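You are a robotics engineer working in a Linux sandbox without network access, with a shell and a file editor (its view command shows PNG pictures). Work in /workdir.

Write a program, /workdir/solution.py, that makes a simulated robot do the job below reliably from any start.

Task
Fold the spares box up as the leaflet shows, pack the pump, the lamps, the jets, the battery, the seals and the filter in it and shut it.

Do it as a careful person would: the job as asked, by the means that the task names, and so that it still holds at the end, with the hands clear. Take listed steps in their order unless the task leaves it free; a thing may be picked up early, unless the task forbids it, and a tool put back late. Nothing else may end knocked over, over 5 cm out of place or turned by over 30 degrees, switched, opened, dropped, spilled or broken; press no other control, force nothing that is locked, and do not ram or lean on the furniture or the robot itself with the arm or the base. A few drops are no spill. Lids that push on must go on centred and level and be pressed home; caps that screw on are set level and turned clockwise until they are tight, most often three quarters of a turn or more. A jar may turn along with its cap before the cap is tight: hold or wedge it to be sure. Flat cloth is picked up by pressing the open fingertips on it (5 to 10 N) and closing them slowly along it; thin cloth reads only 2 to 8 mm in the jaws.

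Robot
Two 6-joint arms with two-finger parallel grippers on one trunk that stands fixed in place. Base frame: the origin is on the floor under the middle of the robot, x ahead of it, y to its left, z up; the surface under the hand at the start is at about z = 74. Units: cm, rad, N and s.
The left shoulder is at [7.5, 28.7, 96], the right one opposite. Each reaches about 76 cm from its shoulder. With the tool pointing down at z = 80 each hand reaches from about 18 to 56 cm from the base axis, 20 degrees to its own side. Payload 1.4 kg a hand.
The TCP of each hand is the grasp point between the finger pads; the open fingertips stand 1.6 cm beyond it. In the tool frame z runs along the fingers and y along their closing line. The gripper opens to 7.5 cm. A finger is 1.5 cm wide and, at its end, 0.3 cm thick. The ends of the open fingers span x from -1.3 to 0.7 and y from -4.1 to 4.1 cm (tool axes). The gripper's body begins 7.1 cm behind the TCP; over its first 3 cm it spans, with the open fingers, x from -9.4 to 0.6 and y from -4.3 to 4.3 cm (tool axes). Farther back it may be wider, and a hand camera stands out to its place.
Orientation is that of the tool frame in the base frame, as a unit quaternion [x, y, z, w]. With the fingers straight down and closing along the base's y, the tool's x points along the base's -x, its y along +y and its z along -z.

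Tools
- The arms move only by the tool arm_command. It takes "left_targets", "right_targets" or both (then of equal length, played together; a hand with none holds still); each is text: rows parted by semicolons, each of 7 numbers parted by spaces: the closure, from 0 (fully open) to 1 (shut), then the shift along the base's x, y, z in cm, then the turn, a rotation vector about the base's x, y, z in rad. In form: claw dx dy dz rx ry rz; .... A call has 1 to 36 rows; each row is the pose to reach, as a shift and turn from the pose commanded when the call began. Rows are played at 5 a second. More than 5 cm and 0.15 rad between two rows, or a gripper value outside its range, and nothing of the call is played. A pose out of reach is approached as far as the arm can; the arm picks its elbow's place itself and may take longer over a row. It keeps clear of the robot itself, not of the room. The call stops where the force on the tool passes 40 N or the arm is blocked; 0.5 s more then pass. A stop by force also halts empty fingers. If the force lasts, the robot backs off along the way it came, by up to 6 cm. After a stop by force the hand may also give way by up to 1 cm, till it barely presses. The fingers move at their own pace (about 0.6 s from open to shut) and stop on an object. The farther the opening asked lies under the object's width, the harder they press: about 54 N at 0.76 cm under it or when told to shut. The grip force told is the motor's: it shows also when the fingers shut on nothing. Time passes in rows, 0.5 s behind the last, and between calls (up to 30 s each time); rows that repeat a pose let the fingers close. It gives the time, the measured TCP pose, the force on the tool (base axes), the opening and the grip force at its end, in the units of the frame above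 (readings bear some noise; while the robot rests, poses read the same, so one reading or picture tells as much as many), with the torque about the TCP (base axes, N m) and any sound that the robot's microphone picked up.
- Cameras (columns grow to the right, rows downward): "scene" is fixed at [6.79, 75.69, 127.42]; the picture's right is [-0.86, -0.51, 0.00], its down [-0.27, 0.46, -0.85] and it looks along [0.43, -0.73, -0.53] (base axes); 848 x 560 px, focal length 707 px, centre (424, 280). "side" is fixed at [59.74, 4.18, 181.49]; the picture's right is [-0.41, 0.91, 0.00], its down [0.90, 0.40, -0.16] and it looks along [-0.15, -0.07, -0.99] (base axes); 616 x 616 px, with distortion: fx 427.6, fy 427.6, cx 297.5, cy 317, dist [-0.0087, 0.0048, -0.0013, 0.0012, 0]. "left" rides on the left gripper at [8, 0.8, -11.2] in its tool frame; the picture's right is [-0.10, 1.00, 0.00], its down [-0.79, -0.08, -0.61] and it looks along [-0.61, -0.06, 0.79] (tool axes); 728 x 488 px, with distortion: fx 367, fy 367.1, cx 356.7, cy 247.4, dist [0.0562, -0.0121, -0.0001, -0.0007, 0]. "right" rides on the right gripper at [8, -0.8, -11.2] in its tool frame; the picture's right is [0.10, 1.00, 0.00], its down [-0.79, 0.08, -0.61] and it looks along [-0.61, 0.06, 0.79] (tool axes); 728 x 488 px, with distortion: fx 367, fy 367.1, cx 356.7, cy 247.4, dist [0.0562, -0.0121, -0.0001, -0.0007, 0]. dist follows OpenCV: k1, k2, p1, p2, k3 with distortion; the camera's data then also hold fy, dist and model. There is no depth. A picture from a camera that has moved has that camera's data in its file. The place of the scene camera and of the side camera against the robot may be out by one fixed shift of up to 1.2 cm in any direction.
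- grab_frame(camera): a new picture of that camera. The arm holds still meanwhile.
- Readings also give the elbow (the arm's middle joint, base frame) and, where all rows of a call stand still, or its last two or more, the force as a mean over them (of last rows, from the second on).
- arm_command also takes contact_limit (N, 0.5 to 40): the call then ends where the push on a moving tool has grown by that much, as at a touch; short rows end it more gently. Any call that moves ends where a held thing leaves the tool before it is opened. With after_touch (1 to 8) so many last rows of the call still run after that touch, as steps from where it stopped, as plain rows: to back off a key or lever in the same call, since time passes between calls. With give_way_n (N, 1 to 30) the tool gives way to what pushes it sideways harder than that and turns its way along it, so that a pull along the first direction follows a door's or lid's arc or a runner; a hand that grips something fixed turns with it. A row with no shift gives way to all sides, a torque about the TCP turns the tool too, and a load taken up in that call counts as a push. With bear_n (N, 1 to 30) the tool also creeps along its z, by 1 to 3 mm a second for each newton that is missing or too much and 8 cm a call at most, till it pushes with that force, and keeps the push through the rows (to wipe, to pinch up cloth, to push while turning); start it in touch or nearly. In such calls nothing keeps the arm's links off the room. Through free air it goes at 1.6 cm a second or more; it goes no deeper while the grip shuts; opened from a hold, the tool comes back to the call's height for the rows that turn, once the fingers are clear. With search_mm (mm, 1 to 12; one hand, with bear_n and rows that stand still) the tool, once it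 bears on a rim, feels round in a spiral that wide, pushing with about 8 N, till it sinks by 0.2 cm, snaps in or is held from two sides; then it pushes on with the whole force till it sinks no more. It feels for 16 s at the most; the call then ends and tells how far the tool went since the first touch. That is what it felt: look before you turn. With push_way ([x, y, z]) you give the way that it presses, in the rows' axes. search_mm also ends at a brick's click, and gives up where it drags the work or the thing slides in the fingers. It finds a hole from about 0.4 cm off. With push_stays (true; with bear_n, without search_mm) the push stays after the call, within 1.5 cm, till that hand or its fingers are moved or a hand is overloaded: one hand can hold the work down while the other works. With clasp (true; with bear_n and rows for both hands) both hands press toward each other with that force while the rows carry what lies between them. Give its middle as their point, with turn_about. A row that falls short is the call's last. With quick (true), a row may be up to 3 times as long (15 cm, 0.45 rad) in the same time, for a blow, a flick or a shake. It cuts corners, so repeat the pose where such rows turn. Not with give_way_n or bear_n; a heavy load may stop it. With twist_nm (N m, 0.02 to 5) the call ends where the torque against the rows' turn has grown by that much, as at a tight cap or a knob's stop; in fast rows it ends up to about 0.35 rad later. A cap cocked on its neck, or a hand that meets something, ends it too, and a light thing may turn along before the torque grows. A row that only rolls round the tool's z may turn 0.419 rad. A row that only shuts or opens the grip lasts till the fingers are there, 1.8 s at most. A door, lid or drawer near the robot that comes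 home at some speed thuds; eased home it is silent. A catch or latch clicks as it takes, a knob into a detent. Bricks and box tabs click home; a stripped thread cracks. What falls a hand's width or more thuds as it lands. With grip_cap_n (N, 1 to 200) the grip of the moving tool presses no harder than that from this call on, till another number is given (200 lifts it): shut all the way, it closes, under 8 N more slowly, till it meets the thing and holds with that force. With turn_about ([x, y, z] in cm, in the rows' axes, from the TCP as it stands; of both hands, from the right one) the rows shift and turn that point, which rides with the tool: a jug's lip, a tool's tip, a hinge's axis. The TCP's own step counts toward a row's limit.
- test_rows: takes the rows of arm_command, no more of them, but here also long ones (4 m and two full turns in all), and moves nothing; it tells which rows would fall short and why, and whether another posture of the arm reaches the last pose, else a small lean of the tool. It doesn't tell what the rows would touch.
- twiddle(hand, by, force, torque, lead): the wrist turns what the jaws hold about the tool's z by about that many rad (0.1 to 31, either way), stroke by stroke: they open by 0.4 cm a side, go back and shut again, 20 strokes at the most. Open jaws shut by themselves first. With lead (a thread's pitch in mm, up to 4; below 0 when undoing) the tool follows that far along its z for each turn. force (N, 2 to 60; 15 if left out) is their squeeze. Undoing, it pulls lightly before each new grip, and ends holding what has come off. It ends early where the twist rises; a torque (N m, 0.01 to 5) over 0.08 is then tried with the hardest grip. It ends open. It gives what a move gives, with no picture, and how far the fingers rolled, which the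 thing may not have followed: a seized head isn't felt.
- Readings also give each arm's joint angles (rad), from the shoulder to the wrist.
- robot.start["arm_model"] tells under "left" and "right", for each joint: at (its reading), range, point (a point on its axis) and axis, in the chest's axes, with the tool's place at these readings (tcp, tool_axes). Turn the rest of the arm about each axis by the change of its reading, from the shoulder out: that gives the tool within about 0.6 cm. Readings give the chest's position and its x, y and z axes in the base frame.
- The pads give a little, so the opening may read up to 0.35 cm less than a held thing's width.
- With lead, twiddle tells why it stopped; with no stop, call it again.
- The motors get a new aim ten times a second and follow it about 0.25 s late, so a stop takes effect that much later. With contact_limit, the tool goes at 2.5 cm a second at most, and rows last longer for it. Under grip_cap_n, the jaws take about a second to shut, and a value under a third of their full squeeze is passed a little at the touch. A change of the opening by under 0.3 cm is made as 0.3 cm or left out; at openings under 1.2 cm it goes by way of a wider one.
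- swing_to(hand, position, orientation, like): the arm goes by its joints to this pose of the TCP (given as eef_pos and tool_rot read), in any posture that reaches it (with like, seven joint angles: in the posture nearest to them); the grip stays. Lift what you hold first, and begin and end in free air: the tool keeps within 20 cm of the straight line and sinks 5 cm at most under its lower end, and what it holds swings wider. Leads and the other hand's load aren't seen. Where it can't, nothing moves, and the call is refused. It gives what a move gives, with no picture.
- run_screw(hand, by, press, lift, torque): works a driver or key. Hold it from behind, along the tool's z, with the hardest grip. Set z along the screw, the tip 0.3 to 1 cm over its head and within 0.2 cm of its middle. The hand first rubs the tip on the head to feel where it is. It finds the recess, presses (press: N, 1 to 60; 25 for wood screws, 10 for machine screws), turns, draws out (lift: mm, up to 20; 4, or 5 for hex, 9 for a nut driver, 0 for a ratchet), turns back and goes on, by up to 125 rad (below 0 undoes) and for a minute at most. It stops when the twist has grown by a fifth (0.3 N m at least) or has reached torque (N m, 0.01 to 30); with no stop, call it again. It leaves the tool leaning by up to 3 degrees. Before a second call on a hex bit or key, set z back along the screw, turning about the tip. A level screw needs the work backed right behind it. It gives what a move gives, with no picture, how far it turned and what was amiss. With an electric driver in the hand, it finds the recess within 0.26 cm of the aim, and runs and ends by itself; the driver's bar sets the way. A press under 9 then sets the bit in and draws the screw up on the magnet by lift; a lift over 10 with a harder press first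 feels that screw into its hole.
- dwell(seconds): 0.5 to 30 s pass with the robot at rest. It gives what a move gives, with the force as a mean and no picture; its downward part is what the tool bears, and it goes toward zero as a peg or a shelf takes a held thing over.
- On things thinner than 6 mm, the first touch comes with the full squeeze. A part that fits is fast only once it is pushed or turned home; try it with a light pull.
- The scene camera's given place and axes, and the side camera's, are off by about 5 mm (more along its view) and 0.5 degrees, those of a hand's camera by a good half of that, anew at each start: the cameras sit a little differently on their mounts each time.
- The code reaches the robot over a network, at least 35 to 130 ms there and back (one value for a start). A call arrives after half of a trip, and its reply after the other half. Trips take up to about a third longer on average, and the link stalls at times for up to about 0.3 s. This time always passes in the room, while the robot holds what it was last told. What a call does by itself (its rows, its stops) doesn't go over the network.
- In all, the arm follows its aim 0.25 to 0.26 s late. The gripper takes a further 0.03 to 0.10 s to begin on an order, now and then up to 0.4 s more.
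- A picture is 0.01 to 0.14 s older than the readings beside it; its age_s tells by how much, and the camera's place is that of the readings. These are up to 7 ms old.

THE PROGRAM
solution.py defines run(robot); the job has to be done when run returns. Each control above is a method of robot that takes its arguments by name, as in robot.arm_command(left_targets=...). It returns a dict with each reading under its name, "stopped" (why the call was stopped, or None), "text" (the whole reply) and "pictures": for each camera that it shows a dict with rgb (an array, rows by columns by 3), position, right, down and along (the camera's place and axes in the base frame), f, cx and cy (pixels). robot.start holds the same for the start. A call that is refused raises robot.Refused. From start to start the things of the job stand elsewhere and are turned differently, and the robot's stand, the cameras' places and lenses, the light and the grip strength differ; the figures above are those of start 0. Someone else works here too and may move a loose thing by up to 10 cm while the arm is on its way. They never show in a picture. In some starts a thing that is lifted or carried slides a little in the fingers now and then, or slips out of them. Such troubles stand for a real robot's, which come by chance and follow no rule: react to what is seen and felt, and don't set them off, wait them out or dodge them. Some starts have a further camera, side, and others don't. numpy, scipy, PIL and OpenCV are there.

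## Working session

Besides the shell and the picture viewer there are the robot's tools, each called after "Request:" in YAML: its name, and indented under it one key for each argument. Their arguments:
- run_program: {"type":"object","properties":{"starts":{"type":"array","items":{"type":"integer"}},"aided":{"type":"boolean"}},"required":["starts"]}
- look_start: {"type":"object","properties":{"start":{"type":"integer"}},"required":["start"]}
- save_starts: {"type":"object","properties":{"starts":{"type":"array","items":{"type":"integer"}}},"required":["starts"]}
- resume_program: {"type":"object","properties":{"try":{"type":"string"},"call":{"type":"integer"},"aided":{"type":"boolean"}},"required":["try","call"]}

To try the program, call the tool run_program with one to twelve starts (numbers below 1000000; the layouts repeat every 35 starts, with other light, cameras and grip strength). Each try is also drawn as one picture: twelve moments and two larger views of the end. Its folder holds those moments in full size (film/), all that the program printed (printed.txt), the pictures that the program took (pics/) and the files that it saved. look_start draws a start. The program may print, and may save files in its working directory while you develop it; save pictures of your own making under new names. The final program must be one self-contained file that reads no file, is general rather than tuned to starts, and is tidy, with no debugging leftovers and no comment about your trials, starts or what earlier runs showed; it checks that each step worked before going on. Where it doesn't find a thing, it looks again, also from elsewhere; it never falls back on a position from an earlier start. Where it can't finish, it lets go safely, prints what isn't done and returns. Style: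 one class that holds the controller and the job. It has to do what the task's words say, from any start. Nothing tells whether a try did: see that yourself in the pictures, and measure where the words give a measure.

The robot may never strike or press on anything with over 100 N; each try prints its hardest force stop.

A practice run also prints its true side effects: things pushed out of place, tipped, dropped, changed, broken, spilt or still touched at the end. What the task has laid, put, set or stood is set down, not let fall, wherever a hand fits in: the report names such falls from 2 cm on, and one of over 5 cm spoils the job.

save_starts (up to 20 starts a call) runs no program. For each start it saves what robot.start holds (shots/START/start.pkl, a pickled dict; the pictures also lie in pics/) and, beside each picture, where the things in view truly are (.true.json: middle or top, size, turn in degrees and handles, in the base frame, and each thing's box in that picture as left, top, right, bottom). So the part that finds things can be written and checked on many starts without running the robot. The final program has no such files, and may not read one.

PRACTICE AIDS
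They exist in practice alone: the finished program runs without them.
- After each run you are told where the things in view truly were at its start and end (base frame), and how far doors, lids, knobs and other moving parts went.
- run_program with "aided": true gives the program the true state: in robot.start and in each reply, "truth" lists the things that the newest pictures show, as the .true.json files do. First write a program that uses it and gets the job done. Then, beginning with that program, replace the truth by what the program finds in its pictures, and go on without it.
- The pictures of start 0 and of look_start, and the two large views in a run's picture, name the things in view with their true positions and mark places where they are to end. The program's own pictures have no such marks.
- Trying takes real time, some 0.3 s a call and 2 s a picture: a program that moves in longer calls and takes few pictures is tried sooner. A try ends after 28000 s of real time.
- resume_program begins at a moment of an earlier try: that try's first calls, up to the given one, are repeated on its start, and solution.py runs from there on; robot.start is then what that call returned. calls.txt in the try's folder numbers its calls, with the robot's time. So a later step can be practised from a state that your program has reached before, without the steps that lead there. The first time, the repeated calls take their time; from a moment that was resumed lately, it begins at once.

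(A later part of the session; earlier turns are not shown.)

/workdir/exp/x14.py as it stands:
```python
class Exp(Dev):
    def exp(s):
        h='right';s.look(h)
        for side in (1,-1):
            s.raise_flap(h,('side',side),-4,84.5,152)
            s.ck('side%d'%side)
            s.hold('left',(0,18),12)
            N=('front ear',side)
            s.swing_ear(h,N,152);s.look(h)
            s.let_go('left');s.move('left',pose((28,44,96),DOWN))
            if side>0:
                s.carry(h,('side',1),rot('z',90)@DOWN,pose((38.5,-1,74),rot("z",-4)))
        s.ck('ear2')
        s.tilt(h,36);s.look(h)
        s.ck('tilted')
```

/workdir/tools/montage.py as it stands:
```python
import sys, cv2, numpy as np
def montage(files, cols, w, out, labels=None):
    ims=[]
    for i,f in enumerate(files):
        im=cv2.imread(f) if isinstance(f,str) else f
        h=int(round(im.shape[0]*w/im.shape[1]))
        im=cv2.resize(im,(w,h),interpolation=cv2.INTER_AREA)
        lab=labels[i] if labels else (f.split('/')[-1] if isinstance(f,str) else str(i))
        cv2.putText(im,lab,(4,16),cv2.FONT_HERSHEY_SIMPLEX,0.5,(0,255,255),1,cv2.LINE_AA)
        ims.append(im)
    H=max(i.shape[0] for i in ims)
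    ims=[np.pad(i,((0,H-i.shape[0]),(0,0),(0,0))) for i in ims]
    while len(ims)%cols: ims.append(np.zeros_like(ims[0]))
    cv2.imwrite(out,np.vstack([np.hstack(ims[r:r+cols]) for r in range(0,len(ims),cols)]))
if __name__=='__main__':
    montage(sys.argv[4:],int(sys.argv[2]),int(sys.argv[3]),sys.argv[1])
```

```bash
cd /workdir && cat src/c_see.py tools/build.py tools/log.sh tools/off.py exp/x1.py
```

```text
    # ---------------------------------------------------------------- pictures

    @staticmethod
    def camera_pose(picture):
        axes = np.array([picture["right"], picture["down"], picture["along"]], float).T
        return pose(picture["position"], Rotation.from_matrix(axes).as_matrix())

    def view(self, camera, picture=None):
        """A new picture, with the camera's true pose and a mask of what the robot doesn't hide."""
        if picture is None:
            picture = self.robot.grab_frame(camera=camera)["pictures"][camera]
        rgb = np.asarray(picture["rgb"], np.float32)
        smooth = gaussian_filter(rgb, (0.7, 0.7, 0))
        view = {"camera": camera, "rgb": rgb, "fx": picture["f"], "fy": picture.get("fy", picture["f"]),
                "cx": picture["cx"], "cy": picture["cy"], "dist": picture.get("dist", np.zeros(5)),
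                "warm": smooth[..., 0] - smooth[..., 2], "light": smooth.mean(2),
                "tint": np.log((smooth[..., 0] + 6) / (smooth[..., 2] + 6)), "told": self.camera_pose(picture)}
        if camera in HANDS:
            view["joints"] = self.solve(camera, view["told"] @ inverse(self.mount[camera]), self.joints(camera))[0]
        self.place(view)
        view["clear"] = self.unhidden(view)
        return view

    def place(self, view):
        camera = view["camera"]
        if camera in HANDS:
            view["pose"] = self.real(camera, view["joints"]) @ self.mount[camera] @ self.lens_error[camera]
        else:
            view["pose"] = view["told"] @ self.lens_error[camera]

    def unhidden(self, view):
        lumps = [cuboid((-6, 16.6), (-41, 41), (84, 92))]
        for hand in HANDS:
            own = hand == view["camera"]
            joints = view["joints"] if own else self.joints(hand)
            parts = gripper_parts(self.reading[hand + "_width"])
            lumps += [apply(self.real(hand, joints), part) for part in (parts[:-1] if own else parts)]
            _, points, axes = self.forward(hand, joints)
            links = [*points[:5], points[4] + 6 * axes[4] * (1 if hand == "right" else -1)]
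            ball = cuboid((-3, 3), (-3, 3), (-3, 3))
            lumps += [np.vstack([a + ball, b + ball]) for a, b in zip(links, links[1:]) if not own]
        hidden = np.zeros(view["light"].shape, np.uint8)
        for lump in lumps:
            points = (lump[:, None, None] + np.linspace(0, 1, 5)[:, None] * (lump[None] - lump[:, None])[:, :, None])
            points = points.reshape(-1, 3)
            points = points[apply(inverse(view["pose"]), points)[:, 2] > 1.0]
            if len(points) > 2:
                pixels = np.clip(project(view, points), -3000, 3000).astype(np.int32)
                cv2.fillConvexPoly(hidden, cv2.convexHull(pixels), 1)
        hidden = cv2.dilate(hidden, np.ones((11, 11) if view["camera"] in HANDS else (5, 5)))
        return (hidden == 0).astype(np.float32)

    def fit_fingers(self, view):
        """Set a hand camera's place right by the outline of its open fingers."""
        hand = view["camera"]
        half = self.reading[hand + "_width"] / 2
        points, normals = [], []
        for s in (1, -1):
            for z in np.linspace(-4.9, 1.0, 24):
                thick = np.interp(z, (-5.3, -1.2, 0.0, 1.2), (2.45, 0.82, 0.56, 0.33))
                points.append((0.6, s * (half + thick), z))
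                normals.append((0, s, 0.4 if z < -1.2 else 0.2))
            points += [(0.3, s * (half + 0.12), 1.58)] * 4
            normals += [(0.7, 0, 0.7)] * 4
        points, normals = np.array(points), np.array(normals)
        level = np.log(view["light"] + 10)

        def seen(step, places):
            return project({**view, "pose": self.mount[hand] @ about(np.zeros(3), step)}, places)

        step, spread = np.zeros(6), np.array([0.2, 0.2, 0.2, 0.004, 0.004, 0.004])
        for reach in (24, 14, 7, 4):
            pixels = seen(step, points)
            outward = seen(step, points + 0.05 * normals) - pixels
            outward /= np.linalg.norm(outward, axis=1)[:, None]
            offsets = np.arange(-reach - 2, reach + 2.1, 0.5)
            line = pixels[:, None] + offsets[:, None] * outward[:, None]
            values = sample(view["light"], line)
            found, _ = peak(values[:, 4:] - values[:, :-4], offsets[2:-2])
            targets = pixels + found[:, None] * outward
            good = sample(level, targets + 3 * outward) - sample(level, targets - 3 * outward) > 0.4
            step = least_squares(lambda x: np.r_[((seen(x, points) - targets) * outward).sum(1)[good] / (reach / 4),
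                                                 x / spread], step, loss="soft_l1", x_scale=spread).x
        self.lens_error[hand] = about(np.zeros(3), step)
        return good.sum()

    # ---------------------------------------------------------------- the box in pictures

    def covered(self, frames, eye, points, margin):
        """For each point: whether card lies before it, and whether its ray meets card at all."""
        before, met = np.zeros(len(points), bool), np.zeros(len(points), bool)
        for name, frame in frames.items():
            back = inverse(frame)
            start, ends = apply(back, eye), apply(back, points)
            rise = ends[:, 2] - start[2]
            share = (CARD / 2 - start[2]) / np.where(abs(rise) < 1e-9, 1e-9, rise)
            hit = within(PANELS[name][3], start + share[:, None] * (ends - start), margin) & (share > 0)
            met |= hit
            before |= hit & ((1 - share) * np.linalg.norm(ends - start, axis=1) > 0.25)
        return before, met

    def outline(self, view, box, folds):
        """The edges of the box that this view should show."""
        frames = panel_frames(box, folds)
        stack = np.array(list(frames.values()))[EDGES[:, 0].astype(int)]
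        eye = view["pose"][:3, 3]
        middle = np.einsum("nij,nj->ni", stack[:, :3], np.c_[EDGES[:, 1:3], np.tile((CARD / 2, 1), (len(EDGES), 1))])
        outward = np.einsum("nij,nj->ni", stack[:, :3, :2], EDGES[:, 3:5])
        rays = (eye - middle) / np.linalg.norm(eye - middle, axis=1)[:, None]
        facing = (rays * stack[:, :3, 2]).sum(1)
        crease = EDGES[:, 5].astype(int)
        bend = np.where(crease >= 0, np.array([folds[name] for name in CREASES])[crease], 0.0)
        points = middle + (np.sign(facing) * CARD / 2)[:, None] * stack[:, :3, 2]
        points -= (np.sign(facing) * CARD / 2 * np.tan(np.radians(np.clip(bend, 0, 100) / 2)))[:, None] * outward
        pixels = project(view, points)
        along = project(view, points + 0.05 * np.cross(outward, stack[:, :3, 2])) - pixels
        normals = np.c_[along[:, 1], -along[:, 0]] / (np.linalg.norm(along, axis=1)[:, None] + 1e-9)
        normals *= np.sign((normals * (project(view, points + 0.05 * outward) - pixels)).sum(1))[:, None]
        keep = (abs(facing) > 0.13) & ((crease < 0) | (bend > 35)) & (sample(view["clear"], pixels) > 0.99)
        keep &= apply(inverse(view["pose"]), points)[:, 2] > 3
        keep[keep] = ~self.covered(frames, eye, points[keep], 0.1)[0]
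        sideways = outward - (outward * rays).sum(1)[:, None] * rays
        beside = points + 0.55 * sideways / np.linalg.norm(sideways, axis=1)[:, None]
        free = ~self.covered(frames, eye, beside[keep], 0.0)[1] | (crease[keep] == -2)
        return {"panel": EDGES[keep, 0].astype(int), "local": np.einsum("nji,nj->ni", stack[keep, :3, :3], points[keep] - stack[keep, :3, 3]),
                "pixels": pixels[keep], "normals": normals[keep], "free": free, "cut": crease[keep] < 0,
                "slot": crease[keep] == -2}

    def edge_strength(self, view, edges, reach):
        """How much each place along the edges' normals looks like the end of a card face."""
        offsets = np.arange(-reach - 3, reach + 3.1, 0.5)
        line = edges["pixels"][:, None] + offsets[:, None] * edges["normals"][:, None]
        warm, light, tint, clear = (sample(view[key], line) for key in ("warm", "light", "tint", "clear"))
        inner, outer = slice(4, -8), slice(8, -4)
        drop = (warm[:, inner] - warm[:, outer]) / (np.maximum(warm[:, :-12], 0) + 15)
        change = (light[:, inner] - light[:, outer]) / (light[:, :-12] + 15)
        shade = np.where(edges["cut"][:, None], np.maximum(change, -0.7 * change), abs(change))
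        strength = np.where(edges["free"][:, None], drop, 2 * shade)
        strength *= (tint[:, :-12] > 0.22) & (clear[:, :-12] > 0.99) & (clear[:, 12:] > 0.99)
        return strength, offsets[6:-6]

    def fit_box(self, views, box, folds, box_spread, fold_spread, view_spread, reaches=(24, 14, 8, 5, 3)):
        """Fit the box's pose, its creases and the views' poses to the edges in the pictures.

        The spreads tell how far each may be off. Returns the box, the folds, the information
        matrix of all unknowns and the share of the expected edges that were found."""
        size = 6 + len(CREASES)
        spread = np.r_[box_spread, np.radians([fold_spread.get(name, 1.0) for name in CREASES]),
                       np.concatenate([view_spread(view) for view in views])]
        carries = np.zeros((len(PANELS), len(CREASES)), bool)
        for index, name in enumerate(PANELS):
            while name != "floor":
                carries[index, CREASES.index(name)] = True
                name = PANELS[name][0]
        total, folds = np.zeros(len(spread)), dict(folds)
        for reach in reaches:
            found = []
            for view in views:
                edges = self.outline(view, box, folds)
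                near = reach if view["camera"] in HANDS else max(2, round(reach / 3))
                strength, offsets = self.edge_strength(view, edges, near)
                offset, height = peak(np.minimum(strength, 0.6 + 0.1 * strength) * (1 - 0.3 * (offsets / near) ** 2), offsets)
                edges["targets"] = edges["pixels"] + offset[:, None] * edges["normals"]
                edges["trust"] = np.where(edges["free"], 1.0 * (height > 0.2), 0.35 * (height > 0.13))
                edges["trust"] *= ~edges["slot"] | (reach <= 5)
                edges["scale"] = max(0.6, near / 5)
                found.append(edges)
            for _ in range(3):
                frames = panel_frames(box, folds)
                stack = np.array(list(frames.values()))
                pivots = np.array([apply(frames[name], (*PANELS[name][1], CARD / 2)) for name in CREASES])
                axes = np.array([frames[name][:3, :2] @ PANELS[name][2] for name in CREASES])
                normal, pull, hits, expected = np.diag(spread ** -2.0), total / spread ** 2, 0, 1
                for k, (view, edges) in enumerate(zip(views, found)):
                    frame = stack[edges["panel"]]
                    points = np.einsum("nij,nj->ni", frame[:, :3, :3], edges["local"]) + frame[:, :3, 3]
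                    pixels = project(view, points)
                    miss = ((pixels - edges["targets"]) * edges["normals"]).sum(1)
                    grade = np.stack([((project(view, points + 0.01 * axis) - pixels) * edges["normals"]).sum(1) / 0.01
                                      for axis in np.eye(3)], 1)
                    slope = np.zeros((len(points), len(spread)))
                    slope[:, :6] = np.c_[grade, np.cross(points - box[:3, 3], grade)]
                    slope[:, 6:size] = (np.cross(axes, points[:, None] - pivots) * grade[:, None]).sum(2) * carries[edges["panel"]]
                    slope[:, size + 6 * k:size + 6 * k + 6] = -np.c_[grade, np.cross(points - self.pivot(view), grade)]
                    weight = edges["trust"] / (1 + (miss / edges["scale"]) ** 2) / (2.5 * edges["scale"]) ** 2
                    normal += slope.T @ (slope * weight[:, None])
                    pull += slope.T @ (weight * miss)
                    hits += (edges["free"] & (edges["trust"] > 0) & (abs(miss) < 1.5)).sum()
                    expected += edges["free"].sum()
                step = -np.linalg.solve(normal, pull)
                total += step
                box = about(box[:3, 3], step[:6]) @ box
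                folds = {name: folds[name] + np.degrees(step[6 + k]) for k, name in enumerate(CREASES)}
                for k, view in enumerate(views):
                    view["pose"] = about(self.pivot(view), step[size + 6 * k:size + 6 * k + 6]) @ view["pose"]
        return {"box": box, "folds": folds, "information": normal, "share": hits / expected, "hits": hits}

    def pivot(self, view):
        """The point about which a view's pose is least sure to turn: a hand's TCP, or the camera."""
        if view["camera"] in HANDS:
            return (view["pose"] @ inverse(self.mount[view["camera"]]))[:3, 3]
        return view["pose"][:3, 3]

    # ---------------------------------------------------------------- finding the blank, calibration

    def top_view(self, view, key, grid):
        pixels = project(view, grid)
        seen = (sample(view["clear"], pixels) > 0.99) & (apply(inverse(view["pose"]), grid)[..., 2] > 1)
        return sample(view[key], pixels), seen

    def find_blank(self, views):
        """The flat blank's rough pose: its shape is slid and turned over the card-coloured places."""
        cell = 0.75
        xs, ys = np.arange(-15, 105, cell), np.arange(-75, 75, cell)
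        grid = np.stack([*np.meshgrid(xs, ys, indexing="ij"), np.full((len(xs), len(ys)), TABLE + CARD)], -1)
        votes = np.zeros(grid.shape[:2], np.float32)
        for view in views:
            tint, seen = self.top_view(view, "tint", grid)
            votes += seen * np.clip((tint - 0.27) / 0.12, -1, 1) * (tint < 0.95)
        span = np.arange(-49, 50) * cell
        local = np.stack([*np.meshgrid(span, span, indexing="ij"), np.zeros((99, 99))], -1)
        best = (-np.inf, None)
        for yaw in range(0, 360, 3):
            points = local @ rot("z", yaw)
            shape = np.any([within(panel[3], points, 0.2) for panel in PANELS.values()], 0).astype(np.float32)
            scores = cv2.matchTemplate(votes, shape, cv2.TM_CCORR)
            i, j = np.unravel_index(scores.argmax(), scores.shape)
            if scores[i, j] / shape.sum() > best[0]:
                best = (scores[i, j] / shape.sum(), pose((xs[i + 49], ys[j + 49], TABLE), rot("z", yaw)))
        return best[1] if best[0] > 0.35 else None

    def locate_view(self, view, box, spread):
        """A view's pose against the flat blank, with its information matrix."""
        view = dict(view)
        fit = self.fit_box([view], box, self.folds, np.full(6, 1e-5), dict.fromkeys(CREASES, 0.01),
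                           lambda _: spread, reaches=(60, 45, 30, 20, 12, 7, 4, 3, 3))
        if fit["share"] < 0.55 or fit["hits"] < 50:
            return None
        return {**view, "in box": inverse(box) @ view["pose"], "information": fit["information"][-6:, -6:]}

    def calibrate(self, sightings):
        """Find the arms' and the fixed cameras' errors, and the blank's pose, from views of the blank."""
        spread = np.r_[5, 5, 0.2, np.tile(np.r_[np.full(6, 0.03), 0.02, 0.02, 0.03], 2),
                       np.tile([0.9, 0.9, 0.9, 0.008, 0.008, 0.008], len(self.fixed))]
        first = self.box
        for hand in HANDS:
            self.drift[hand] = np.eye(4)
        roots = []
        for view in sightings:
            play = np.r_[np.full(3, 0.12), np.full(3, 0.004)] if view["camera"] in HANDS else np.full(6, 1e-4)
            roots.append(np.linalg.cholesky(np.linalg.inv(np.linalg.inv(view["information"]) + np.diag(play ** 2))).T)

        def residuals(x):
            self.box = about(first[:3, 3], np.r_[x[:2], 0, 0, 0, x[2]]) @ first
            for k, hand in enumerate(HANDS):
                self.arm_error[hand] = x[3 + 9 * k:12 + 9 * k]
            for k, camera in enumerate(self.fixed):
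                self.lens_error[camera] = about(np.zeros(3), x[21 + 6 * k:27 + 6 * k])
            result = [x / spread]
            for view, root in zip(sightings, roots):
                self.place(view)
                measured = {**view, "pose": self.box @ view["in box"]}
                result.append(root @ np.r_[self.pivot(measured) - self.pivot(view), gap(measured["pose"], view["pose"])[3:]])
            return np.concatenate(result)

        best = least_squares(residuals, np.zeros(len(spread)), x_scale=spread, loss="soft_l1", f_scale=2.0, max_nfev=12)
        return residuals(best.x)[len(spread):].reshape(-1, 6)
"""build.py [exp.py [ck.pkl]] : no args -> the final program"""
import sys,glob,base64,zlib,pickle
parts=sorted(glob.glob('src/[a-h]_*.py'))
txt=''.join(open(f).read() for f in parts)
if len(sys.argv)>1:
    txt+=open('src/z_dev.py').read()
    st=None
    if len(sys.argv)>2:
        raw=open(sys.argv[2],'rb').read();st=base64.b64encode(zlib.compress(raw)).decode();print('resume at call',pickle.loads(raw)['_n'])
    txt+='\nSTATE = %r\n'%st+open(sys.argv[1]).read()
    txt+='''
def run(robot):
    s = Exp(robot, STATE)
    try:
        s.exp()
    except Exception:
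        say(traceback.format_exc()); print(traceback.format_exc()[-150:])
    s.ck('end')
    pickle.dump(s.stiff, open('stiff.pkl', 'wb'))
    if s.shots: pickle.dump(s.shots, open("shots.pkl", "wb"))
'''
else:
    txt+='\n\ndef run(robot):\n    SparesBoxJob(robot).run()\n'
open('solution.py','w').write(txt);compile(txt,'solution.py','exec');print(len(txt.split('\n')),'lines')
#!/bin/bash
R=$(ls -d runs/*|tail -1); [ -n "$1" ] && R=$(ls -d runs/$1*)
echo $R; grep -v "^ *[~^]*$" $R/dbg.txt | sed -E 's/[A-Za-z+-]+\?=-?[0-9]+ ?//g; s/ +/ /g' | cut -c1-${2:-170}; date
"""offline access to the library"""
import glob,pickle,numpy as np
np.set_printoptions(precision=2,suppress=True,linewidth=200)
exec(''.join(open(f).read() for f in sorted(glob.glob('/workdir/src/[a-h]_*.py'))))
class Fake:
    def __init__(s,n): s.start=pickle.load(open(f'/workdir/shots/{n}/start.pkl','rb'))
def job(n=10): return SparesBoxJob(Fake(n))
class Exp(Dev):
    def exp(s):
        start=s.robot.start
        V=[s.view(c,start['pictures'][c]) for c in start['pictures']]
        s.box=s.find_blank(V);say(s.box[:3,3],heading(s.box))
        S=[]
        def add(v,spread=np.array([1.5,1.5,1.5,.06,.06,.06])):
            a=s.locate_view(v,s.box,spread)
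            say(v['camera'],a is not None)
            if a:S.append(a)
        for v in V: add(v)
        c=s.box[:3,3].copy()
        for h,m in (('right',1),('left',-1)):
            o='left' if h=='right' else 'right'
            s.move(o,pose((30,m*38,96),DOWN))
            for p,R in [((0,-8,18),DOWN),((0,-8,12),rot('z',m*40)@DOWN),((2,-2,9),rot('z',m*90)@DOWN),((8,-5,8),rot('z',m*80)@rot('y',-25)@DOWN),((-3,-3,9),rot('z',m*50)@rot('y',-25)@DOWN),((0,-18,8),rot('z',m*90)@DOWN),((-2,-5,9),DOWN)]:
                T=pose(c+np.array(p)*(1,m,1),R)
                if not s.reaches(h,T): say('skip',p);continue
                s.move(h,T);v=s.view(h);s.shots.append((v['rgb'].astype(np.uint8),{k:x for k,x in v.items() if k not in('rgb','warm','light','tint','clear')},{k:x for k,x in s.reading.items() if k!='pictures'}));add(v)
            say(s.calibrate(S).std(1))
        s.move('left',pose((30,30,92),DOWN))
        say(s.box[:3,3],heading(s.box),{h:np.degrees(s.arm_error[h]) for h in HANDS})
        s.ck('cal')
        B=s.box
        RL=rot('z',-70)@rot('y',-30)@DOWN
        s.move('left',1,B@pose((-2,8,12),RL,TIP),B@pose((0,5,2),RL,TIP));s.tell('left')
        s.move('left',B@pose((0,5,-1),RL,TIP),step=0.5,contact_limit=3);s.tell('left','touch')
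        s.move('left',s.shifted(s.aim('left'),(0,0,-2)),step=0.5);s.tell('left','press')
        s.ck('held')
        h='right';Y=-4
        RR=rot('y',8)@rot('z',90)@rot('y',-25)@DOWN
        pt=(0,-3.75,1.5)
        P=lambda *p:B@pose(p,RR,pt)
        s.move(h,P(14,Y-8,12),P(16.8,Y,3));s.tell(h,'',pt);s.pic(h);s.pic('scene')
        s.move(h,P(16.8,Y,-1),step=0.5,contact_limit=2);s.tell(h,'touch',pt)
        z=apply(inverse(B)@s.real(h),pt)[2]-0.2
        for x in [16,15.5,15,14.5,14]:
            s.move(h,P(x,Y,z),step=0.3);s.tell(h,'in',pt)
        s.pic(h)
        for a in [5,10,15,20,30,45,60,75,90,100,110,120]:
            r=4.0;t=np.radians(a)
            s.move(h,P(10.15+r*np.cos(t),Y,z+r*np.sin(t)*1.1),step=0.3);s.tell(h,'a%d'%a,pt)
            if a in(20,90,120): s.pic(h);s.tell(h,'pic',pt)
        s.move(h,P(13,Y,4),P(14,Y,9),step=1);s.tell(h,'off',pt);s.pic(h);s.pic('scene');s.tell(h,'',pt)
        s.reading=s.robot.dwell(seconds=10);s.pic(h);s.tell(h,'',pt)
```

View /workdir/start0/pics/000_scene.png

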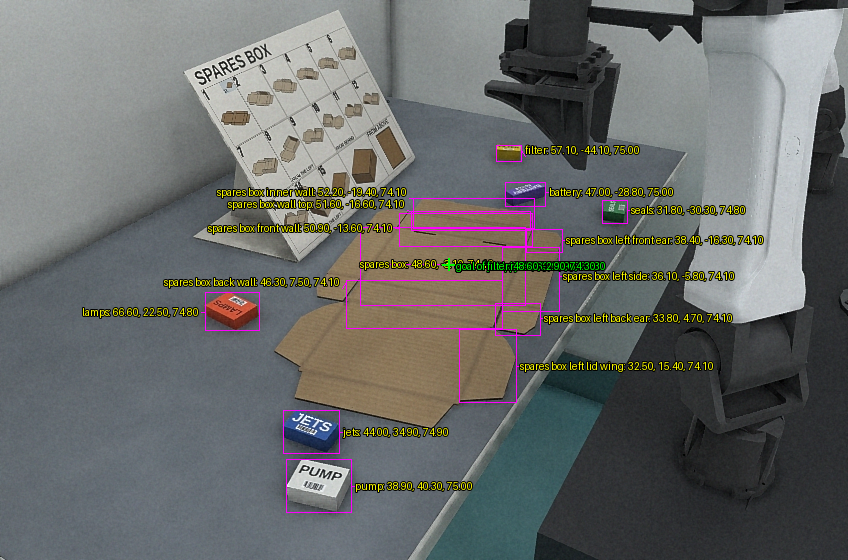

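```bash
cd /workdir && python3 tools/build.py exp/x14.py runs/037_start10/ck_side1.pkl
```

```text
resume at call 70
1028 lines
```

Request:
resume_program:
  try: "runs/037_start10"
  call: 70
  aided: true

```text
start 10: the program ran to its end; ended at 318 s after 111 calls; force stops 1, the hardest at 40 N; side effects: none; picture: runs/041_start10/film.png
truly, at the start (base frame, cm): spares box middle [34.9, 1.3, 74.1], turned -9.0 degrees; pump middle [64.8, 42.1, 75.0], turned -92.0 degrees; spares box inside top [34.9, 1.5, 74.3], turned -9.0 degrees; lamps middle [21.8, 36.0, 74.8], turned 100.0 degrees; jets middle [48.6, 41.2, 74.9], turned -56.0 degrees; battery middle [47.7, -23.5, 75.0], turned -49.0 degrees; seals middle [22.6, -26.4, 74.8], turned 124.0 degrees; filter middle [32.2, -39.1, 75.0], turned -131.0 degrees; spares box left back ear middle [23.9, 13.9, 74.1], turned to 0.0 degrees (shut 90.0, open 0.0); spares box back wall middle [36.5, 12.0, 74.1], turned to -0.0 degrees (shut 90.0, open 0.0); spares box left lid wing middle [26.5, 24.3, 74.1], turned to 0.0 degrees (shut 90.0, open 0.0); spares box lid middle [38.1, 22.2, 74.1], turned to 0.0 degrees (shut 90.0, open 0.0); spares box left side middle [22.2, 3.3, 74.1], turned to 0.0 degrees (shut 90.0, open 0.0); spares box lid flap middle [39.6, 32.0, 74.1], turned to 0.0 degrees (shut 90.0, open 0.0); spares box right back ear middle [49.2, 10.0, 74.1], turned to 0.0 degrees (shut 90.0, open 0.0); spares box right lid wing middle [49.7, 20.8, 74.1], turned to 0.0 degrees (shut 90.0, open 0.0)
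truly, at the end (base frame, cm): spares box middle [39.4, -0.3, 74.1], turned -5.0 degrees; pump middle [64.8, 42.1, 75.0], turned -92.0 degrees; spares box inside top [39.4, -0.1, 74.3], turned -5.0 degrees; lamps middle [21.8, 36.0, 74.8], turned 100.0 degrees; jets middle [48.6, 41.2, 74.9], turned -56.0 degrees; battery middle [48.1, -23.8, 75.0], turned -53.0 degrees; seals middle [22.6, -26.4, 74.8], turned 124.0 degrees; filter middle [32.2, -39.1, 75.0], turned -131.0 degrees; spares box left side middle [29.1, 0.6, 76.8], turned to 85.6 degrees (shut 90.0, open 0.0); spares box left front ear middle [31.3, -7.7, 77.0], turned to 85.9 degrees (shut 90.0, open 0.0); spares box front wall middle [38.5, -11.0, 74.9], turned to 16.3 degrees (shut 90.0, open 0.0); spares box wall top middle [38.3, -13.8, 75.7], turned to 1.1 degrees (shut 90.0, open 0.0); spares box left back ear middle [29.8, 11.3, 76.8], turned to -3.8 degrees (shut 90.0, open 0.0); spares box inner wall middle [38.1, -16.6, 76.6], turned to 0.3 degrees (shut 90.0, open 0.0); spares box right front ear middle [46.2, -8.9, 77.0], turned to 85.8 degrees (shut 90.0, open 0.0); spares box back wall middle [40.3, 10.5, 74.1], turned to 0.0 degrees (shut 90.0, open 0.0)
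truly, parts that move: spares box left back ear turns from 90 (shut) to 0 (open) degrees: 0 at the start, -16.5 to 0.3 on the way, -3.8 at the end; spares box back wall turns from 90 (shut) to 0 (open) degrees: -0 at the start, -3.6 to 0.5 on the way, 0 at the end; spares box left lid wing turns from 90 (shut) to 0 (open) degrees: 0 at the start, 0 to 0.3 on the way, 0.3 at the end; spares box lid turns from 90 (shut) to 0 (open) degrees: 0 at the start, 0 to 3 on the way, 0 at the end; spares box left side turns from 90 (shut) to 0 (open) degrees: 0 at the start, 0 to 143.6 on the way, 85.6 at the end; spares box lid flap turns from 90 (shut) to 0 (open) degrees: 0 at the start, 0 to 0 on the way, 0 at the end; spares box right back ear turns from 90 (shut) to 0 (open) degrees: 0 at the start, -9.7 to 0 on the way, -9.5 at the end; spares box right lid wing turns from 90 (shut) to 0 (open) degrees: 0 at the start, 0 to 0.7 on the way, 0.7 at the end
```

```bash
cd /workdir && tools/log.sh
```

```text
runs/041_start10
71 t=109.8 look r at [10.38 -4.28 7.15] lag [0. 0. 0.] F [ 0.91 1.44 -0.4 ] w 5.28 g 0.0 | S+=86 F+=-10 B+=-10 | ([32.4, 2.2, 74.2], -8.0, 0) 
72 t=109.8 look r at [10.38 -4.28 7.15] lag [0. 0. 0.] F [ 0.91 1.44 -0.4 ] w 5.28 g 0.0 | S+=86 F+=-10 B+=-10 | ([32.4, 2.2, 74.2], -8.0, 0) 
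== checkpoint side1 call 72 t 109.8
ear plan 1 -9.5 152.0
76 t=117.7 pinch r at [ 10.9 -12.44 3.19] lag [-0.01 0.17 0.01] F [ 0.88 0.22 -0.1 ] w 0.21 g 60.1 | F+=-10 bk=-1 | ([32.4, 2.2, 74.2], -8.0, 0) 
79 t=127.2 top r at [ 7.86 -3.54 3.35] lag [ 0.18 -0.31 -0.15] F [ 0.05 3.34 -0.8 ] w 0.21 g 59.9 | S+=90 F+=151 B+=-10 lid=3 bk=-4 | ([32.4, 2.2, 74.3], -8.0, 1) 
81 t=131.2 look r at [ 5.45 -7.96 8.31] lag [ 0.2 0.18 -0.11] F [-0.66 0.41 -0.8 ] w 3.69 g 0.0 | S+=87 F+=87 lid=1 bk=-1 | ([32.4, 2.2, 74.2], -8.0, 0) 
88 t=144.3 look r at [10.65 -4.41 8.07] lag [ 0.24 0.42 -0.12] F [2.86 2.95 0.3 ] w 5.25 g 0.1 | S+=87 F+=87 B+=-10 | ([38.0, -0.6, 74.2], -5.0, 0) 
pry 42.0 0.0
92 t=152.7 r18 r at [-11.63 -4.12 1.16] lag [-0.02 0.12 0.18] F [-1.18 0.9 17.1 ] w 5.1 g 0.2 | F+=86 F-=1 S-=5 | ([38.0, -0.6, 74.1], -5.0, 0) 
94 t=155.4 look r at [-12.42 -4.32 7.34] lag [ 0.22 0.32 -0.19] F [ 0.85 -0.53 -1.1 ] w 7.49 g 0.1 | F+=86 F-=1 S-=5 | ([38.0, -0.6, 74.1], -5.0, 0) 
pry 42.0 0.0
98 t=162.1 r18 r at [-11.38 -4.16 1.1 ] lag [-0.25 0.16 0.24] F [-0.73 -0.86 18.8 ] w 4.89 g 0.0 | F+=86 S-=6 | ([38.0, -0.6, 74.1], -5.0, 0) 
100 t=164.9 look r at [-12.12 -4.31 7.34] lag [-0.05 0.31 -0.19] F [ 0.61 1.06 -0.7 ] w 7.49 g 0.0 | F+=86 S-=6 | ([38.0, -0.6, 74.1], -5.0, 0) 
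pry 42.0 0.0
104 t=171.0 r18 r at [-12.01 -4.05 1.33] lag [0.25 0.04 0.05] F [-1.2 1.2 17.6] w 5.82 g 2.1 | F+=86 S-=23 | ([38.2, -0.6, 74.1], -5.0, 0) 
106 t=173.8 look r at [-12.51 -4.17 7.2 ] lag [ 0.06 0.04 -0.05] F [ 0.59 1.35 -0.2 ] w 7.49 g 0.1 | F+=86 S-=11 | ([38.3, -0.5, 74.1], -5.0, 0) 
pry 42.0 0.0
 ! stopped 110 stopped in row 4 (right hand): the force on the tool passed its limit at 40 N (the readings are from after the stop); the commanded pose is now the me
110 t=180.1 r18 r at [-12.23 -4.27 1.62] lag [0. 0. 0.] F [-0.75 0.54 0.7 ] w 6.11 g 0.1 | F+=86 S-=10 | ([38.4, -0.5, 74.1], -5.0, 0) STOP
112 t=182.6 look r at [-12. -3.85 6.32] lag [0. 0. 0.] F [ 0.9 2.38 -0.9 ] w 7.49 g 0.1 | F+=86 S-=10 | ([38.4, -0.5, 74.1], -5.0, 0) 
pry 42.0 0.0
116 t=189.0 r18 r at [-11.76 -3.92 1.33] lag [ 0.11 -0.09 0.04] F [-1.88 -0.36 19.8 ] w 6.47 g 6.8 | F+=86 S-=35 | ([38.3, -0.5, 74.1], -5.0, 0) 
119 t=193.4 rolled r at [-11.17 -3.84 2.1 ] lag [0.6 0.07 0.26] F [-2.5 -0.11 16.9 ] w 4.86 g 10.5 | F+=86 S-=53 | ([39.0, -0.4, 74.1], -4.0, 0) 
121 t=196.9 look r at [-12.77 -3.84 7.34] lag [-0. -0.09 -0.19] F [ 0.68 0.35 -1.1 ] w 7.49 g 0.2 | F+=86 S-=25 | ([39.0, -0.4, 74.1], -4.0, 0) 
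pry 40.0 0.0
125 t=203.1 r18 r at [-11.54 -3.61 1.3 ] lag [ 0.33 -0.41 0.05] F [-0.51 1.67 18.8 ] w 5.72 g 3.5 | F+=86 S-=52 | ([39.0, -0.4, 74.1], -4.0, 0) 
128 t=207.5 rolled r at [-11.29 -3.57 1.91] lag [ 1.36 -0.18 0.12] F [-4.12 0.23 17.8 ] w 4.37 g 8.2 | F+=86 S-=71 | ([39.3, -0.3, 74.1], -4.0, 0) 
130 t=210.9 look r at [-11.81 -4.34 7.2 ] lag [-0.19 0.22 -0.05] F [ 1.24 0.98 -0.9 ] w 7.46 g 0.0 | F+=86 S-=37 | ([39.3, -0.3, 74.1], -4.0, 0) 
pry 38.0 0.0
134 t=217.1 r18 r at [-10.15 -3.76 1.01] lag [-0.41 -0.26 0.31] F [-1.73 0.39 18.3 ] w 4.63 g 0.9 | F+=86 S-=79 | ([39.2, -0.3, 74.1], -4.0, 0) 
136 t=219.9 look r at [-10.93 -4.08 7.21] lag [-0.1 0.09 -0.06] F [ 0.24 -0.59 0.7 ] w 7.46 g 0.0 | F+=86 S-=40 | ([39.2, -0.3, 74.1], -4.0, 0) 
pry 38.0 0.0
140 t=226.0 r18 r at [-10.02 -3.83 0.97] lag [-0.37 -0.18 0.35] F [-1.79 -0.22 20. ] w 4.65 g 0.5 | F+=86 S-=81 | ([39.1, -0.3, 74.1], -4.0, 0) 
142 t=228.8 look r at [-10.69 -3.94 7.21] lag [-0.18 -0.05 -0.06] F [-0.77 -0.45 0.3 ] w 7.49 g 0.0 | F+=86 S-=41 | ([39.1, -0.3, 74.1], -4.0, 0) 
bend 148.0 35.0
147 t=239.2 top r at [-5.91 -3.24 3.28] lag [-2.13 -0.76 -1.81] F [3.21 0.01 6. ] w 0.18 g 60.2 | S+=86 F+=86 F-=-11 S-=141 B-=-11 | ([40.0, 0.0, 74.2], -4.0, 0) 
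 roll short [ 2.22 -4.71 1.53]
149 t=243.7 look r at [-9.72 -4.07 8.2 ] lag [ 0.18 -0.09 -0.05] F [-0.17 -0.41 -0.6 ] w 5.25 g 0.0 | F+=86 fr=1 F-=-1 S-=81 B-=-1 | ([38.5, -0.1, 74.1], -4.0, 0) 
bend 148.0 35.0
154 t=253.3 top r at [-7.72 -3.85 2.22] lag [-0.31 -0.15 -0.75] F [-2.87 -0.59 1.8 ] w 0.21 g 60.2 | F+=86 F-=-14 S-=143 B-=-14 | ([38.8, 0.2, 74.3], -4.0, 1) 
 roll short [ 0.08 -3.21 -1.27]
156 t=257.4 look r at [-10.38 -4.4 8.05] lag [-0.09 0.09 0.1 ] F [ 0.03 0.81 -0.4 ] w 5.3 g 0.0 | F+=86 fr=1 F-=-1 S-=84 B-=-1 | ([38.9, 0.0, 74.2], -5.0, 0) 
bend 148.0 35.0
161 t=267.0 top r at [-7.75 -3.81 2.16] lag [-0.28 -0.19 -0.68] F [-2.58 -0.32 1.7 ] w 0.21 g 59.8 | F+=86 F-=-16 S-=144 B-=-16 | ([39.1, 0.0, 74.2], -5.0, 0) 
 roll short [ 0.12 -2.71 -1.07]
163 t=271.5 look r at [-10.15 -4.07 8.32] lag [-0.25 0.06 -0.17] F [-1.64 -0.67 -0.9 ] w 5.28 g 0.0 | F+=86 F-=-4 S-=85 B-=-4 | ([39.2, -0.2, 74.2], -6.0, 0) 
== checkpoint side-1 call 163 t 271.5
ear plan -1 26.4 152.0
167 t=283.7 pinch r at [ -8.42 -10.93 3.65] lag [-0.04 -0.3 -0.45] F [ 1.35 -0.47 0.8 ] w 0.21 g 59.9 | F-=26 S-=89 | ([39.3, -0.2, 74.2], -5.0, 1) 
170 t=293.1 top r at [-8.36 -4.35 3.71] lag [-0.01 -0.12 -0.51] F [-0.15 -0.52 0.7 ] w 0.21 g 59.3 | W+=1 F-=151 S-=89 B-=-4 | ([39.3, -0.2, 74.2], -5.0, 0) 
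172 t=297.2 look r at [-6.96 -7.61 8.19] lag [ 0.37 -0.06 0.01] F [-0.43 -0.84 -1. ] w 3.69 g 0.0 | W+=1 F-=87 S-=86 B-=-4 | ([39.3, -0.2, 74.2], -5.0, 0) 
== checkpoint ear2 call 174 t 301.6
181 t=317.6 look r at [-10.37 -4.03 7.91] lag [0.11 0.12 0.04] F [ 0.8 0.07 -0.6 ] w 5.28 g 0.0 | F+=86 fr=16 top=1 F-=86 S-=86 B-=-4 | ([39.4, -0.3, 74.1], -5.0, 0) 
== checkpoint tilted call 181 t 317.6
== checkpoint end call 181 t 317.6
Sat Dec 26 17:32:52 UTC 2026
```

```bash
cd /workdir && python3 tools/build.py exp/x13.py runs/041_start10/ck_tilted.pkl
```

```text
resume at call 181
1055 lines
```

Request:
resume_program:
  try: "runs/041_start10"
  call: 181
  aided: true

```text
start 10: the program ran to its end; ended at 353 s after 44 calls; force stops 1, the hardest at 40 N; side effects: none; picture: runs/042_start10/film.png
truly, at the start (base frame, cm): spares box middle [34.9, 1.3, 74.1], turned -9.0 degrees; pump middle [64.8, 42.1, 75.0], turned -92.0 degrees; spares box inside top [34.9, 1.5, 74.3], turned -9.0 degrees; lamps middle [21.8, 36.0, 74.8], turned 100.0 degrees; jets middle [48.6, 41.2, 74.9], turned -56.0 degrees; battery middle [47.7, -23.5, 75.0], turned -49.0 degrees; seals middle [22.6, -26.4, 74.8], turned 124.0 degrees; filter middle [32.2, -39.1, 75.0], turned -131.0 degrees; spares box left back ear middle [23.9, 13.9, 74.1], turned to 0.0 degrees (shut 90.0, open 0.0); spares box back wall middle [36.5, 12.0, 74.1], turned to -0.0 degrees (shut 90.0, open 0.0); spares box left lid wing middle [26.5, 24.3, 74.1], turned to 0.0 degrees (shut 90.0, open 0.0); spares box lid middle [38.1, 22.2, 74.1], turned to 0.0 degrees (shut 90.0, open 0.0); spares box left side middle [22.2, 3.3, 74.1], turned to 0.0 degrees (shut 90.0, open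 0.0); spares box lid flap middle [39.6, 32.0, 74.1], turned to 0.0 degrees (shut 90.0, open 0.0); spares box right back ear middle [49.2, 10.0, 74.1], turned to 0.0 degrees (shut 90.0, open 0.0); spares box right lid wing middle [49.7, 20.8, 74.1], turned to 0.0 degrees (shut 90.0, open 0.0)
truly, at the end (base frame, cm): spares box middle [39.1, -0.9, 74.2], turned -5.0 degrees; pump middle [64.8, 42.1, 75.0], turned -92.0 degrees; spares box inside top [39.1, -0.7, 74.3], turned -5.0 degrees; lamps middle [21.8, 36.0, 74.8], turned 100.0 degrees; jets middle [48.6, 41.2, 74.9], turned -56.0 degrees; battery middle [48.1, -23.8, 75.0], turned -53.0 degrees; seals middle [22.6, -26.4, 74.8], turned 124.0 degrees; filter middle [32.2, -39.1, 75.0], turned -131.0 degrees; spares box inner wall middle [38.2, -10.2, 80.6], turned to 33.9 degrees (shut 90.0, open 0.0); spares box wall top middle [38.0, -12.3, 78.6], turned to 55.4 degrees (shut 90.0, open 0.0); spares box front wall middle [38.2, -10.7, 76.2], turned to 50.1 degrees (shut 90.0, open 0.0); spares box right front ear middle [45.7, -9.5, 77.0], turned to 86.7 degrees (shut 90.0, open 0.0); spares box left front ear middle [30.9, -8.1, 77.0], turned to 86.8 degrees (shut 90.0, open 0.0); spares box right side middle [49.3, -1.8, 76.8], turned to 86.7 degrees (shut 90.0, open 0.0); spares box left side middle [28.8, 0.1, 76.8], turned to 85.6 degrees (shut 90.0, open 0.0); spares box right back ear middle [50.8, 8.8, 76.8], turned to -9.5 degrees (shut 90.0, open 0.0)
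truly, parts that move: spares box left back ear turns from 90 (shut) to 0 (open) degrees: 0 at the start, -16.5 to 0.3 on the way, -3.8 at the end; spares box back wall turns from 90 (shut) to 0 (open) degrees: -0 at the start, -3.6 to 0.5 on the way, -0 at the end; spares box left lid wing turns from 90 (shut) to 0 (open) degrees: 0 at the start, 0 to 0.3 on the way, 0.3 at the end; spares box lid turns from 90 (shut) to 0 (open) degrees: 0 at the start, 0 to 3 on the way, -0 at the end; spares box left side turns from 90 (shut) to 0 (open) degrees: 0 at the start, 0 to 143.6 on the way, 85.6 at the end; spares box lid flap turns from 90 (shut) to 0 (open) degrees: 0 at the start, 0 to 0.1 on the way, 0.1 at the end; spares box right back ear turns from 90 (shut) to 0 (open) degrees: 0 at the start, -9.7 to 0 on the way, -9.5 at the end; spares box right lid wing turns from 90 (shut) to 0 (open) degrees: 0 at the start, 0 to 0.7 on the way, 0.7 at the end
```

```bash
cd /workdir && tools/log.sh; ls runs/042*/pics | head -50
```

```text
runs/042_start10
185 t=328.6 held l at [-2.62 4.85 0.77] lag [-0.67 0.35 -0.49] F [ 0.26 0.52 17.4 ] w 0.31 g 0.0 | S-=86 F-=86 fr=16 top=1 B-=-4 S+=85 | ([39.4, -0.3, 74.1], -5.0, 0) 
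187 t=329.4 under! r at [ 0.4 -18.5 1.8] lag [-0.4 0.13 -0.43] F [ 0.47 -0.76 -1. ] w 0.23 g 0.2 | S-=86 F-=86 fr=16 top=1 B-=-4 F+=86 | ([39.4, -0.3, 74.1], -5.0, 0) 
== checkpoint under call 187 t 329.4
189 t=330.6 up! r at [ 0.21 -16.53 5.17] lag [-0.21 -0.32 -0.54] F [-1.1 -1.2 0.6] w 0.21 g 0.1 | S-=86 F-=86 fr=31 top=5 B-=-4 in=4 F+=86 | ([39.4, -0.3, 74.1], -5.0, 0)
191 t=331.7 up! r at [ 0.24 -15.18 6.85] lag [-0.24 -0.38 -0.42] F [ 0.73 -1.54 -0.8 ] w 0.21 g 0.1 | S-=86 F-=86 fr=41 top=7 B-=-4 in=6 F+=86 | ([39.4, -0.3, 74.1], -5.0
193 t=332.7 up! r at [ 0.24 -13.47 8.2 ] lag [-0.24 -0.4 -0.35] F [-0.14 -1.92 0.6 ] w 0.21 g 0.0 | S-=86 F-=86 fr=52 top=8 B-=-4 in=7 F+=86 | ([39.4, -0.3, 74.1], -5.0, 
195 t=333.8 up! r at [ 0.22 -11.5 9.26] lag [-0.22 -0.41 -0.46] F [ 1.65 -1.67 -0.1 ] w 0.21 g 0.1 | S-=86 F-=86 fr=64 top=7 B-=-4 in=6 F+=86 | ([39.4, -0.3, 74.1], -5.0,
197 t=334.8 up! r at [ 0.22 -9.57 9.76] lag [-0.22 -0.23 -0.55] F [-0.94 -1.99 -0.6 ] w 0.21 g 0.1 | S-=85 F-=88 fr=76 top=7 B-=-4 in=6 F+=88 | ([39.4, -0.3, 74.1], -5.0,
199 t=335.8 up! r at [ 0.18 -7.4 9.57] lag [-0.18 -0.31 -0.49] F [ 2.67 -0.78 1.1 ] w 0.21 g 0.1 | S-=85 F-=90 fr=90 top=7 B-=-4 in=6 F+=90 | ([39.4, -0.3, 74.1], -5.0, 0
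201 t=337.3 open! r at [ 0.06 -8.15 7.69] lag [-0.06 0.24 -0.79] F [-2.38 -2.71 3.9 ] w 6.55 g 0.1 | S-=85 F-=99 fr=91 top=27 B-=-4 in=13 F+=98 | ([39.4, -0.3, 74.1], -5.
203 t=338.4 down! r at [ 0.17 -7.27 6.14] lag [-0.17 -0.01 -0.48] F [-2.57 -1.72 5.3 ] w 6.55 g 0.3 | S-=85 F-=96 fr=91 top=52 B-=-4 in=13 F+=95 | ([39.4, -0.3, 74.1], -5
205 t=339.2 down! r at [ 0.15 -7.03 5.3 ] lag [-0.15 -0.06 -0.73] F [0.04 0.71 5. ] w 6.55 g 1.0 | S-=85 F-=96 fr=91 top=62 B-=-4 in=13 F+=96 | ([39.4, -0.3, 74.1], -5.0,
207 t=340.1 down! r at [ 0.14 -7.04 4.16] lag [-0.14 -0.15 -0.69] F [-2.67 0.68 4.8 ] w 6.58 g 1.4 | S-=88 F-=96 fr=89 top=81 B-=-4 in=13 F+=96 | ([39.4, -0.3, 74.1], -5.
== checkpoint down call 207 t 340.1
209 t=341.2 close! r at [ 0.13 -6.12 4.01] lag [-0.13 -0.07 -0.16] F [-1.05 -0.59 4.5 ] w 4.6 g 0.6 | S-=90 F-=89 fr=87 top=94 B-=-4 in=11 F+=90 | ([39.4, -0.3, 74.1], -5
211 t=342.0 close! r at [ 0.17 -6.25 4.02] lag [-0.17 -0.09 -0.77] F [-1.17 -1.6 5.8 ] w 3.85 g 0.6 | S-=90 F-=90 fr=88 top=97 B-=-4 in=12 F+=90 | ([39.4, -0.3, 74.1], -5
213 t=343.1 close! r at [ 0.14 -6.45 3.83] lag [-0.14 -0.15 -1.13] F [-1.87 -0.46 6.9 ] w 3.2 g 2.9 | S-=90 F-=90 fr=88 top=98 B-=-4 in=23 F+=90 | ([39.4, -0.3, 74.1], -5
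 ! stopped 214 stopped in row 2 (right hand): the held thing left the tool; the commanded pose is now the measured one
215 t=344.7 close! r at [ 0.11 -6.73 3.81] lag [0. 0. 0.] F [ 0.12 -0.19 -0.1 ] w 2.37 g 7.3 | S-=90 F-=90 fr=88 top=97 B-=-4 in=41 F+=90 | ([39.4, -0.2, 74.2], -5.0, 0) 
217 t=345.7 close! r at [ 0.14 -6.92 3.53] lag [-0.14 -0.43 -1.6 ] F [-0.6 -2.46 10.6 ] w 1.72 g 5.8 | S-=90 F-=90 fr=89 top=98 B-=-4 in=58 F+=90 | ([39.4, -0.1, 74.1], -
219 t=347.1 close! r at [ 0.11 -7.08 3.48] lag [-0.11 -0.69 -1.71] F [-1.23 -2.11 8.8 ] w 1.51 g 30.0 | S-=90 F-=90 fr=89 top=96 B-=-4 in=65 F+=90 | ([39.4, -0.1, 74.1], 
221 t=348.6 shut! r at [ 0.12 -7.09 3.49] lag [-0.12 -0.68 -1.72] F [-0.73 -2.07 12.4 ] w 1.51 g 29.7 | S-=90 F-=90 fr=89 top=96 B-=-4 in=65 F+=90 | ([39.4, -0.1, 74.1], 
223 t=350.4 free r at [ 0.14 -7.11 9.63] lag [ 0.11 -0.04 0.14] F [ 0.56 0.55 -0.4 ] w 3.02 g 0.1 | S-=86 F-=87 fr=50 top=55 B-=-4 in=34 F+=87 | ([39.1, -0.9, 74.2], -5.0
== checkpoint front call 225 t 352.9
== checkpoint end call 225 t 352.9
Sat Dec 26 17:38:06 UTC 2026
220_right.json
220_right.png
227_right.json
227_right.png
229_right.json
229_right.png
231_right.json
231_right.png
233_right.json
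233_right.png
235_right.json
235_right.png
237_right.json
237_right.png
239_right.json
239_right.png
241_right.json
241_right.png
243_right.json
243_right.png
245_right.json
245_right.png
247_right.json
247_right.png
250_right.json
250_right.png
252_right.json
252_right.png
254_right.json
254_right.png
256_right.json
256_right.png
258_right.json
258_right.png
260_right.json
260_right.png
262_right.json
262_right.png
264_right.json
264_right.png
266_scene.json
266_scene.png
```

```bash
cd /workdir && P=runs/042_start10/pics && python3 tools/montage.py tmp/m.png 3 520 $P/241_right.png $P/245_right.png $P/247_right.png $P/254_right.png $P/258_right.png $P/262_right.png && ls runs/042_start10/film
```

```text
00_110s.png
01_123s.png
02_140s.png
03_155s.png
04_174s.png
05_193s.png
06_216s.png
07_244s.png
08_271s.png
09_306s.png
10_341s.png
11_353s.png
```

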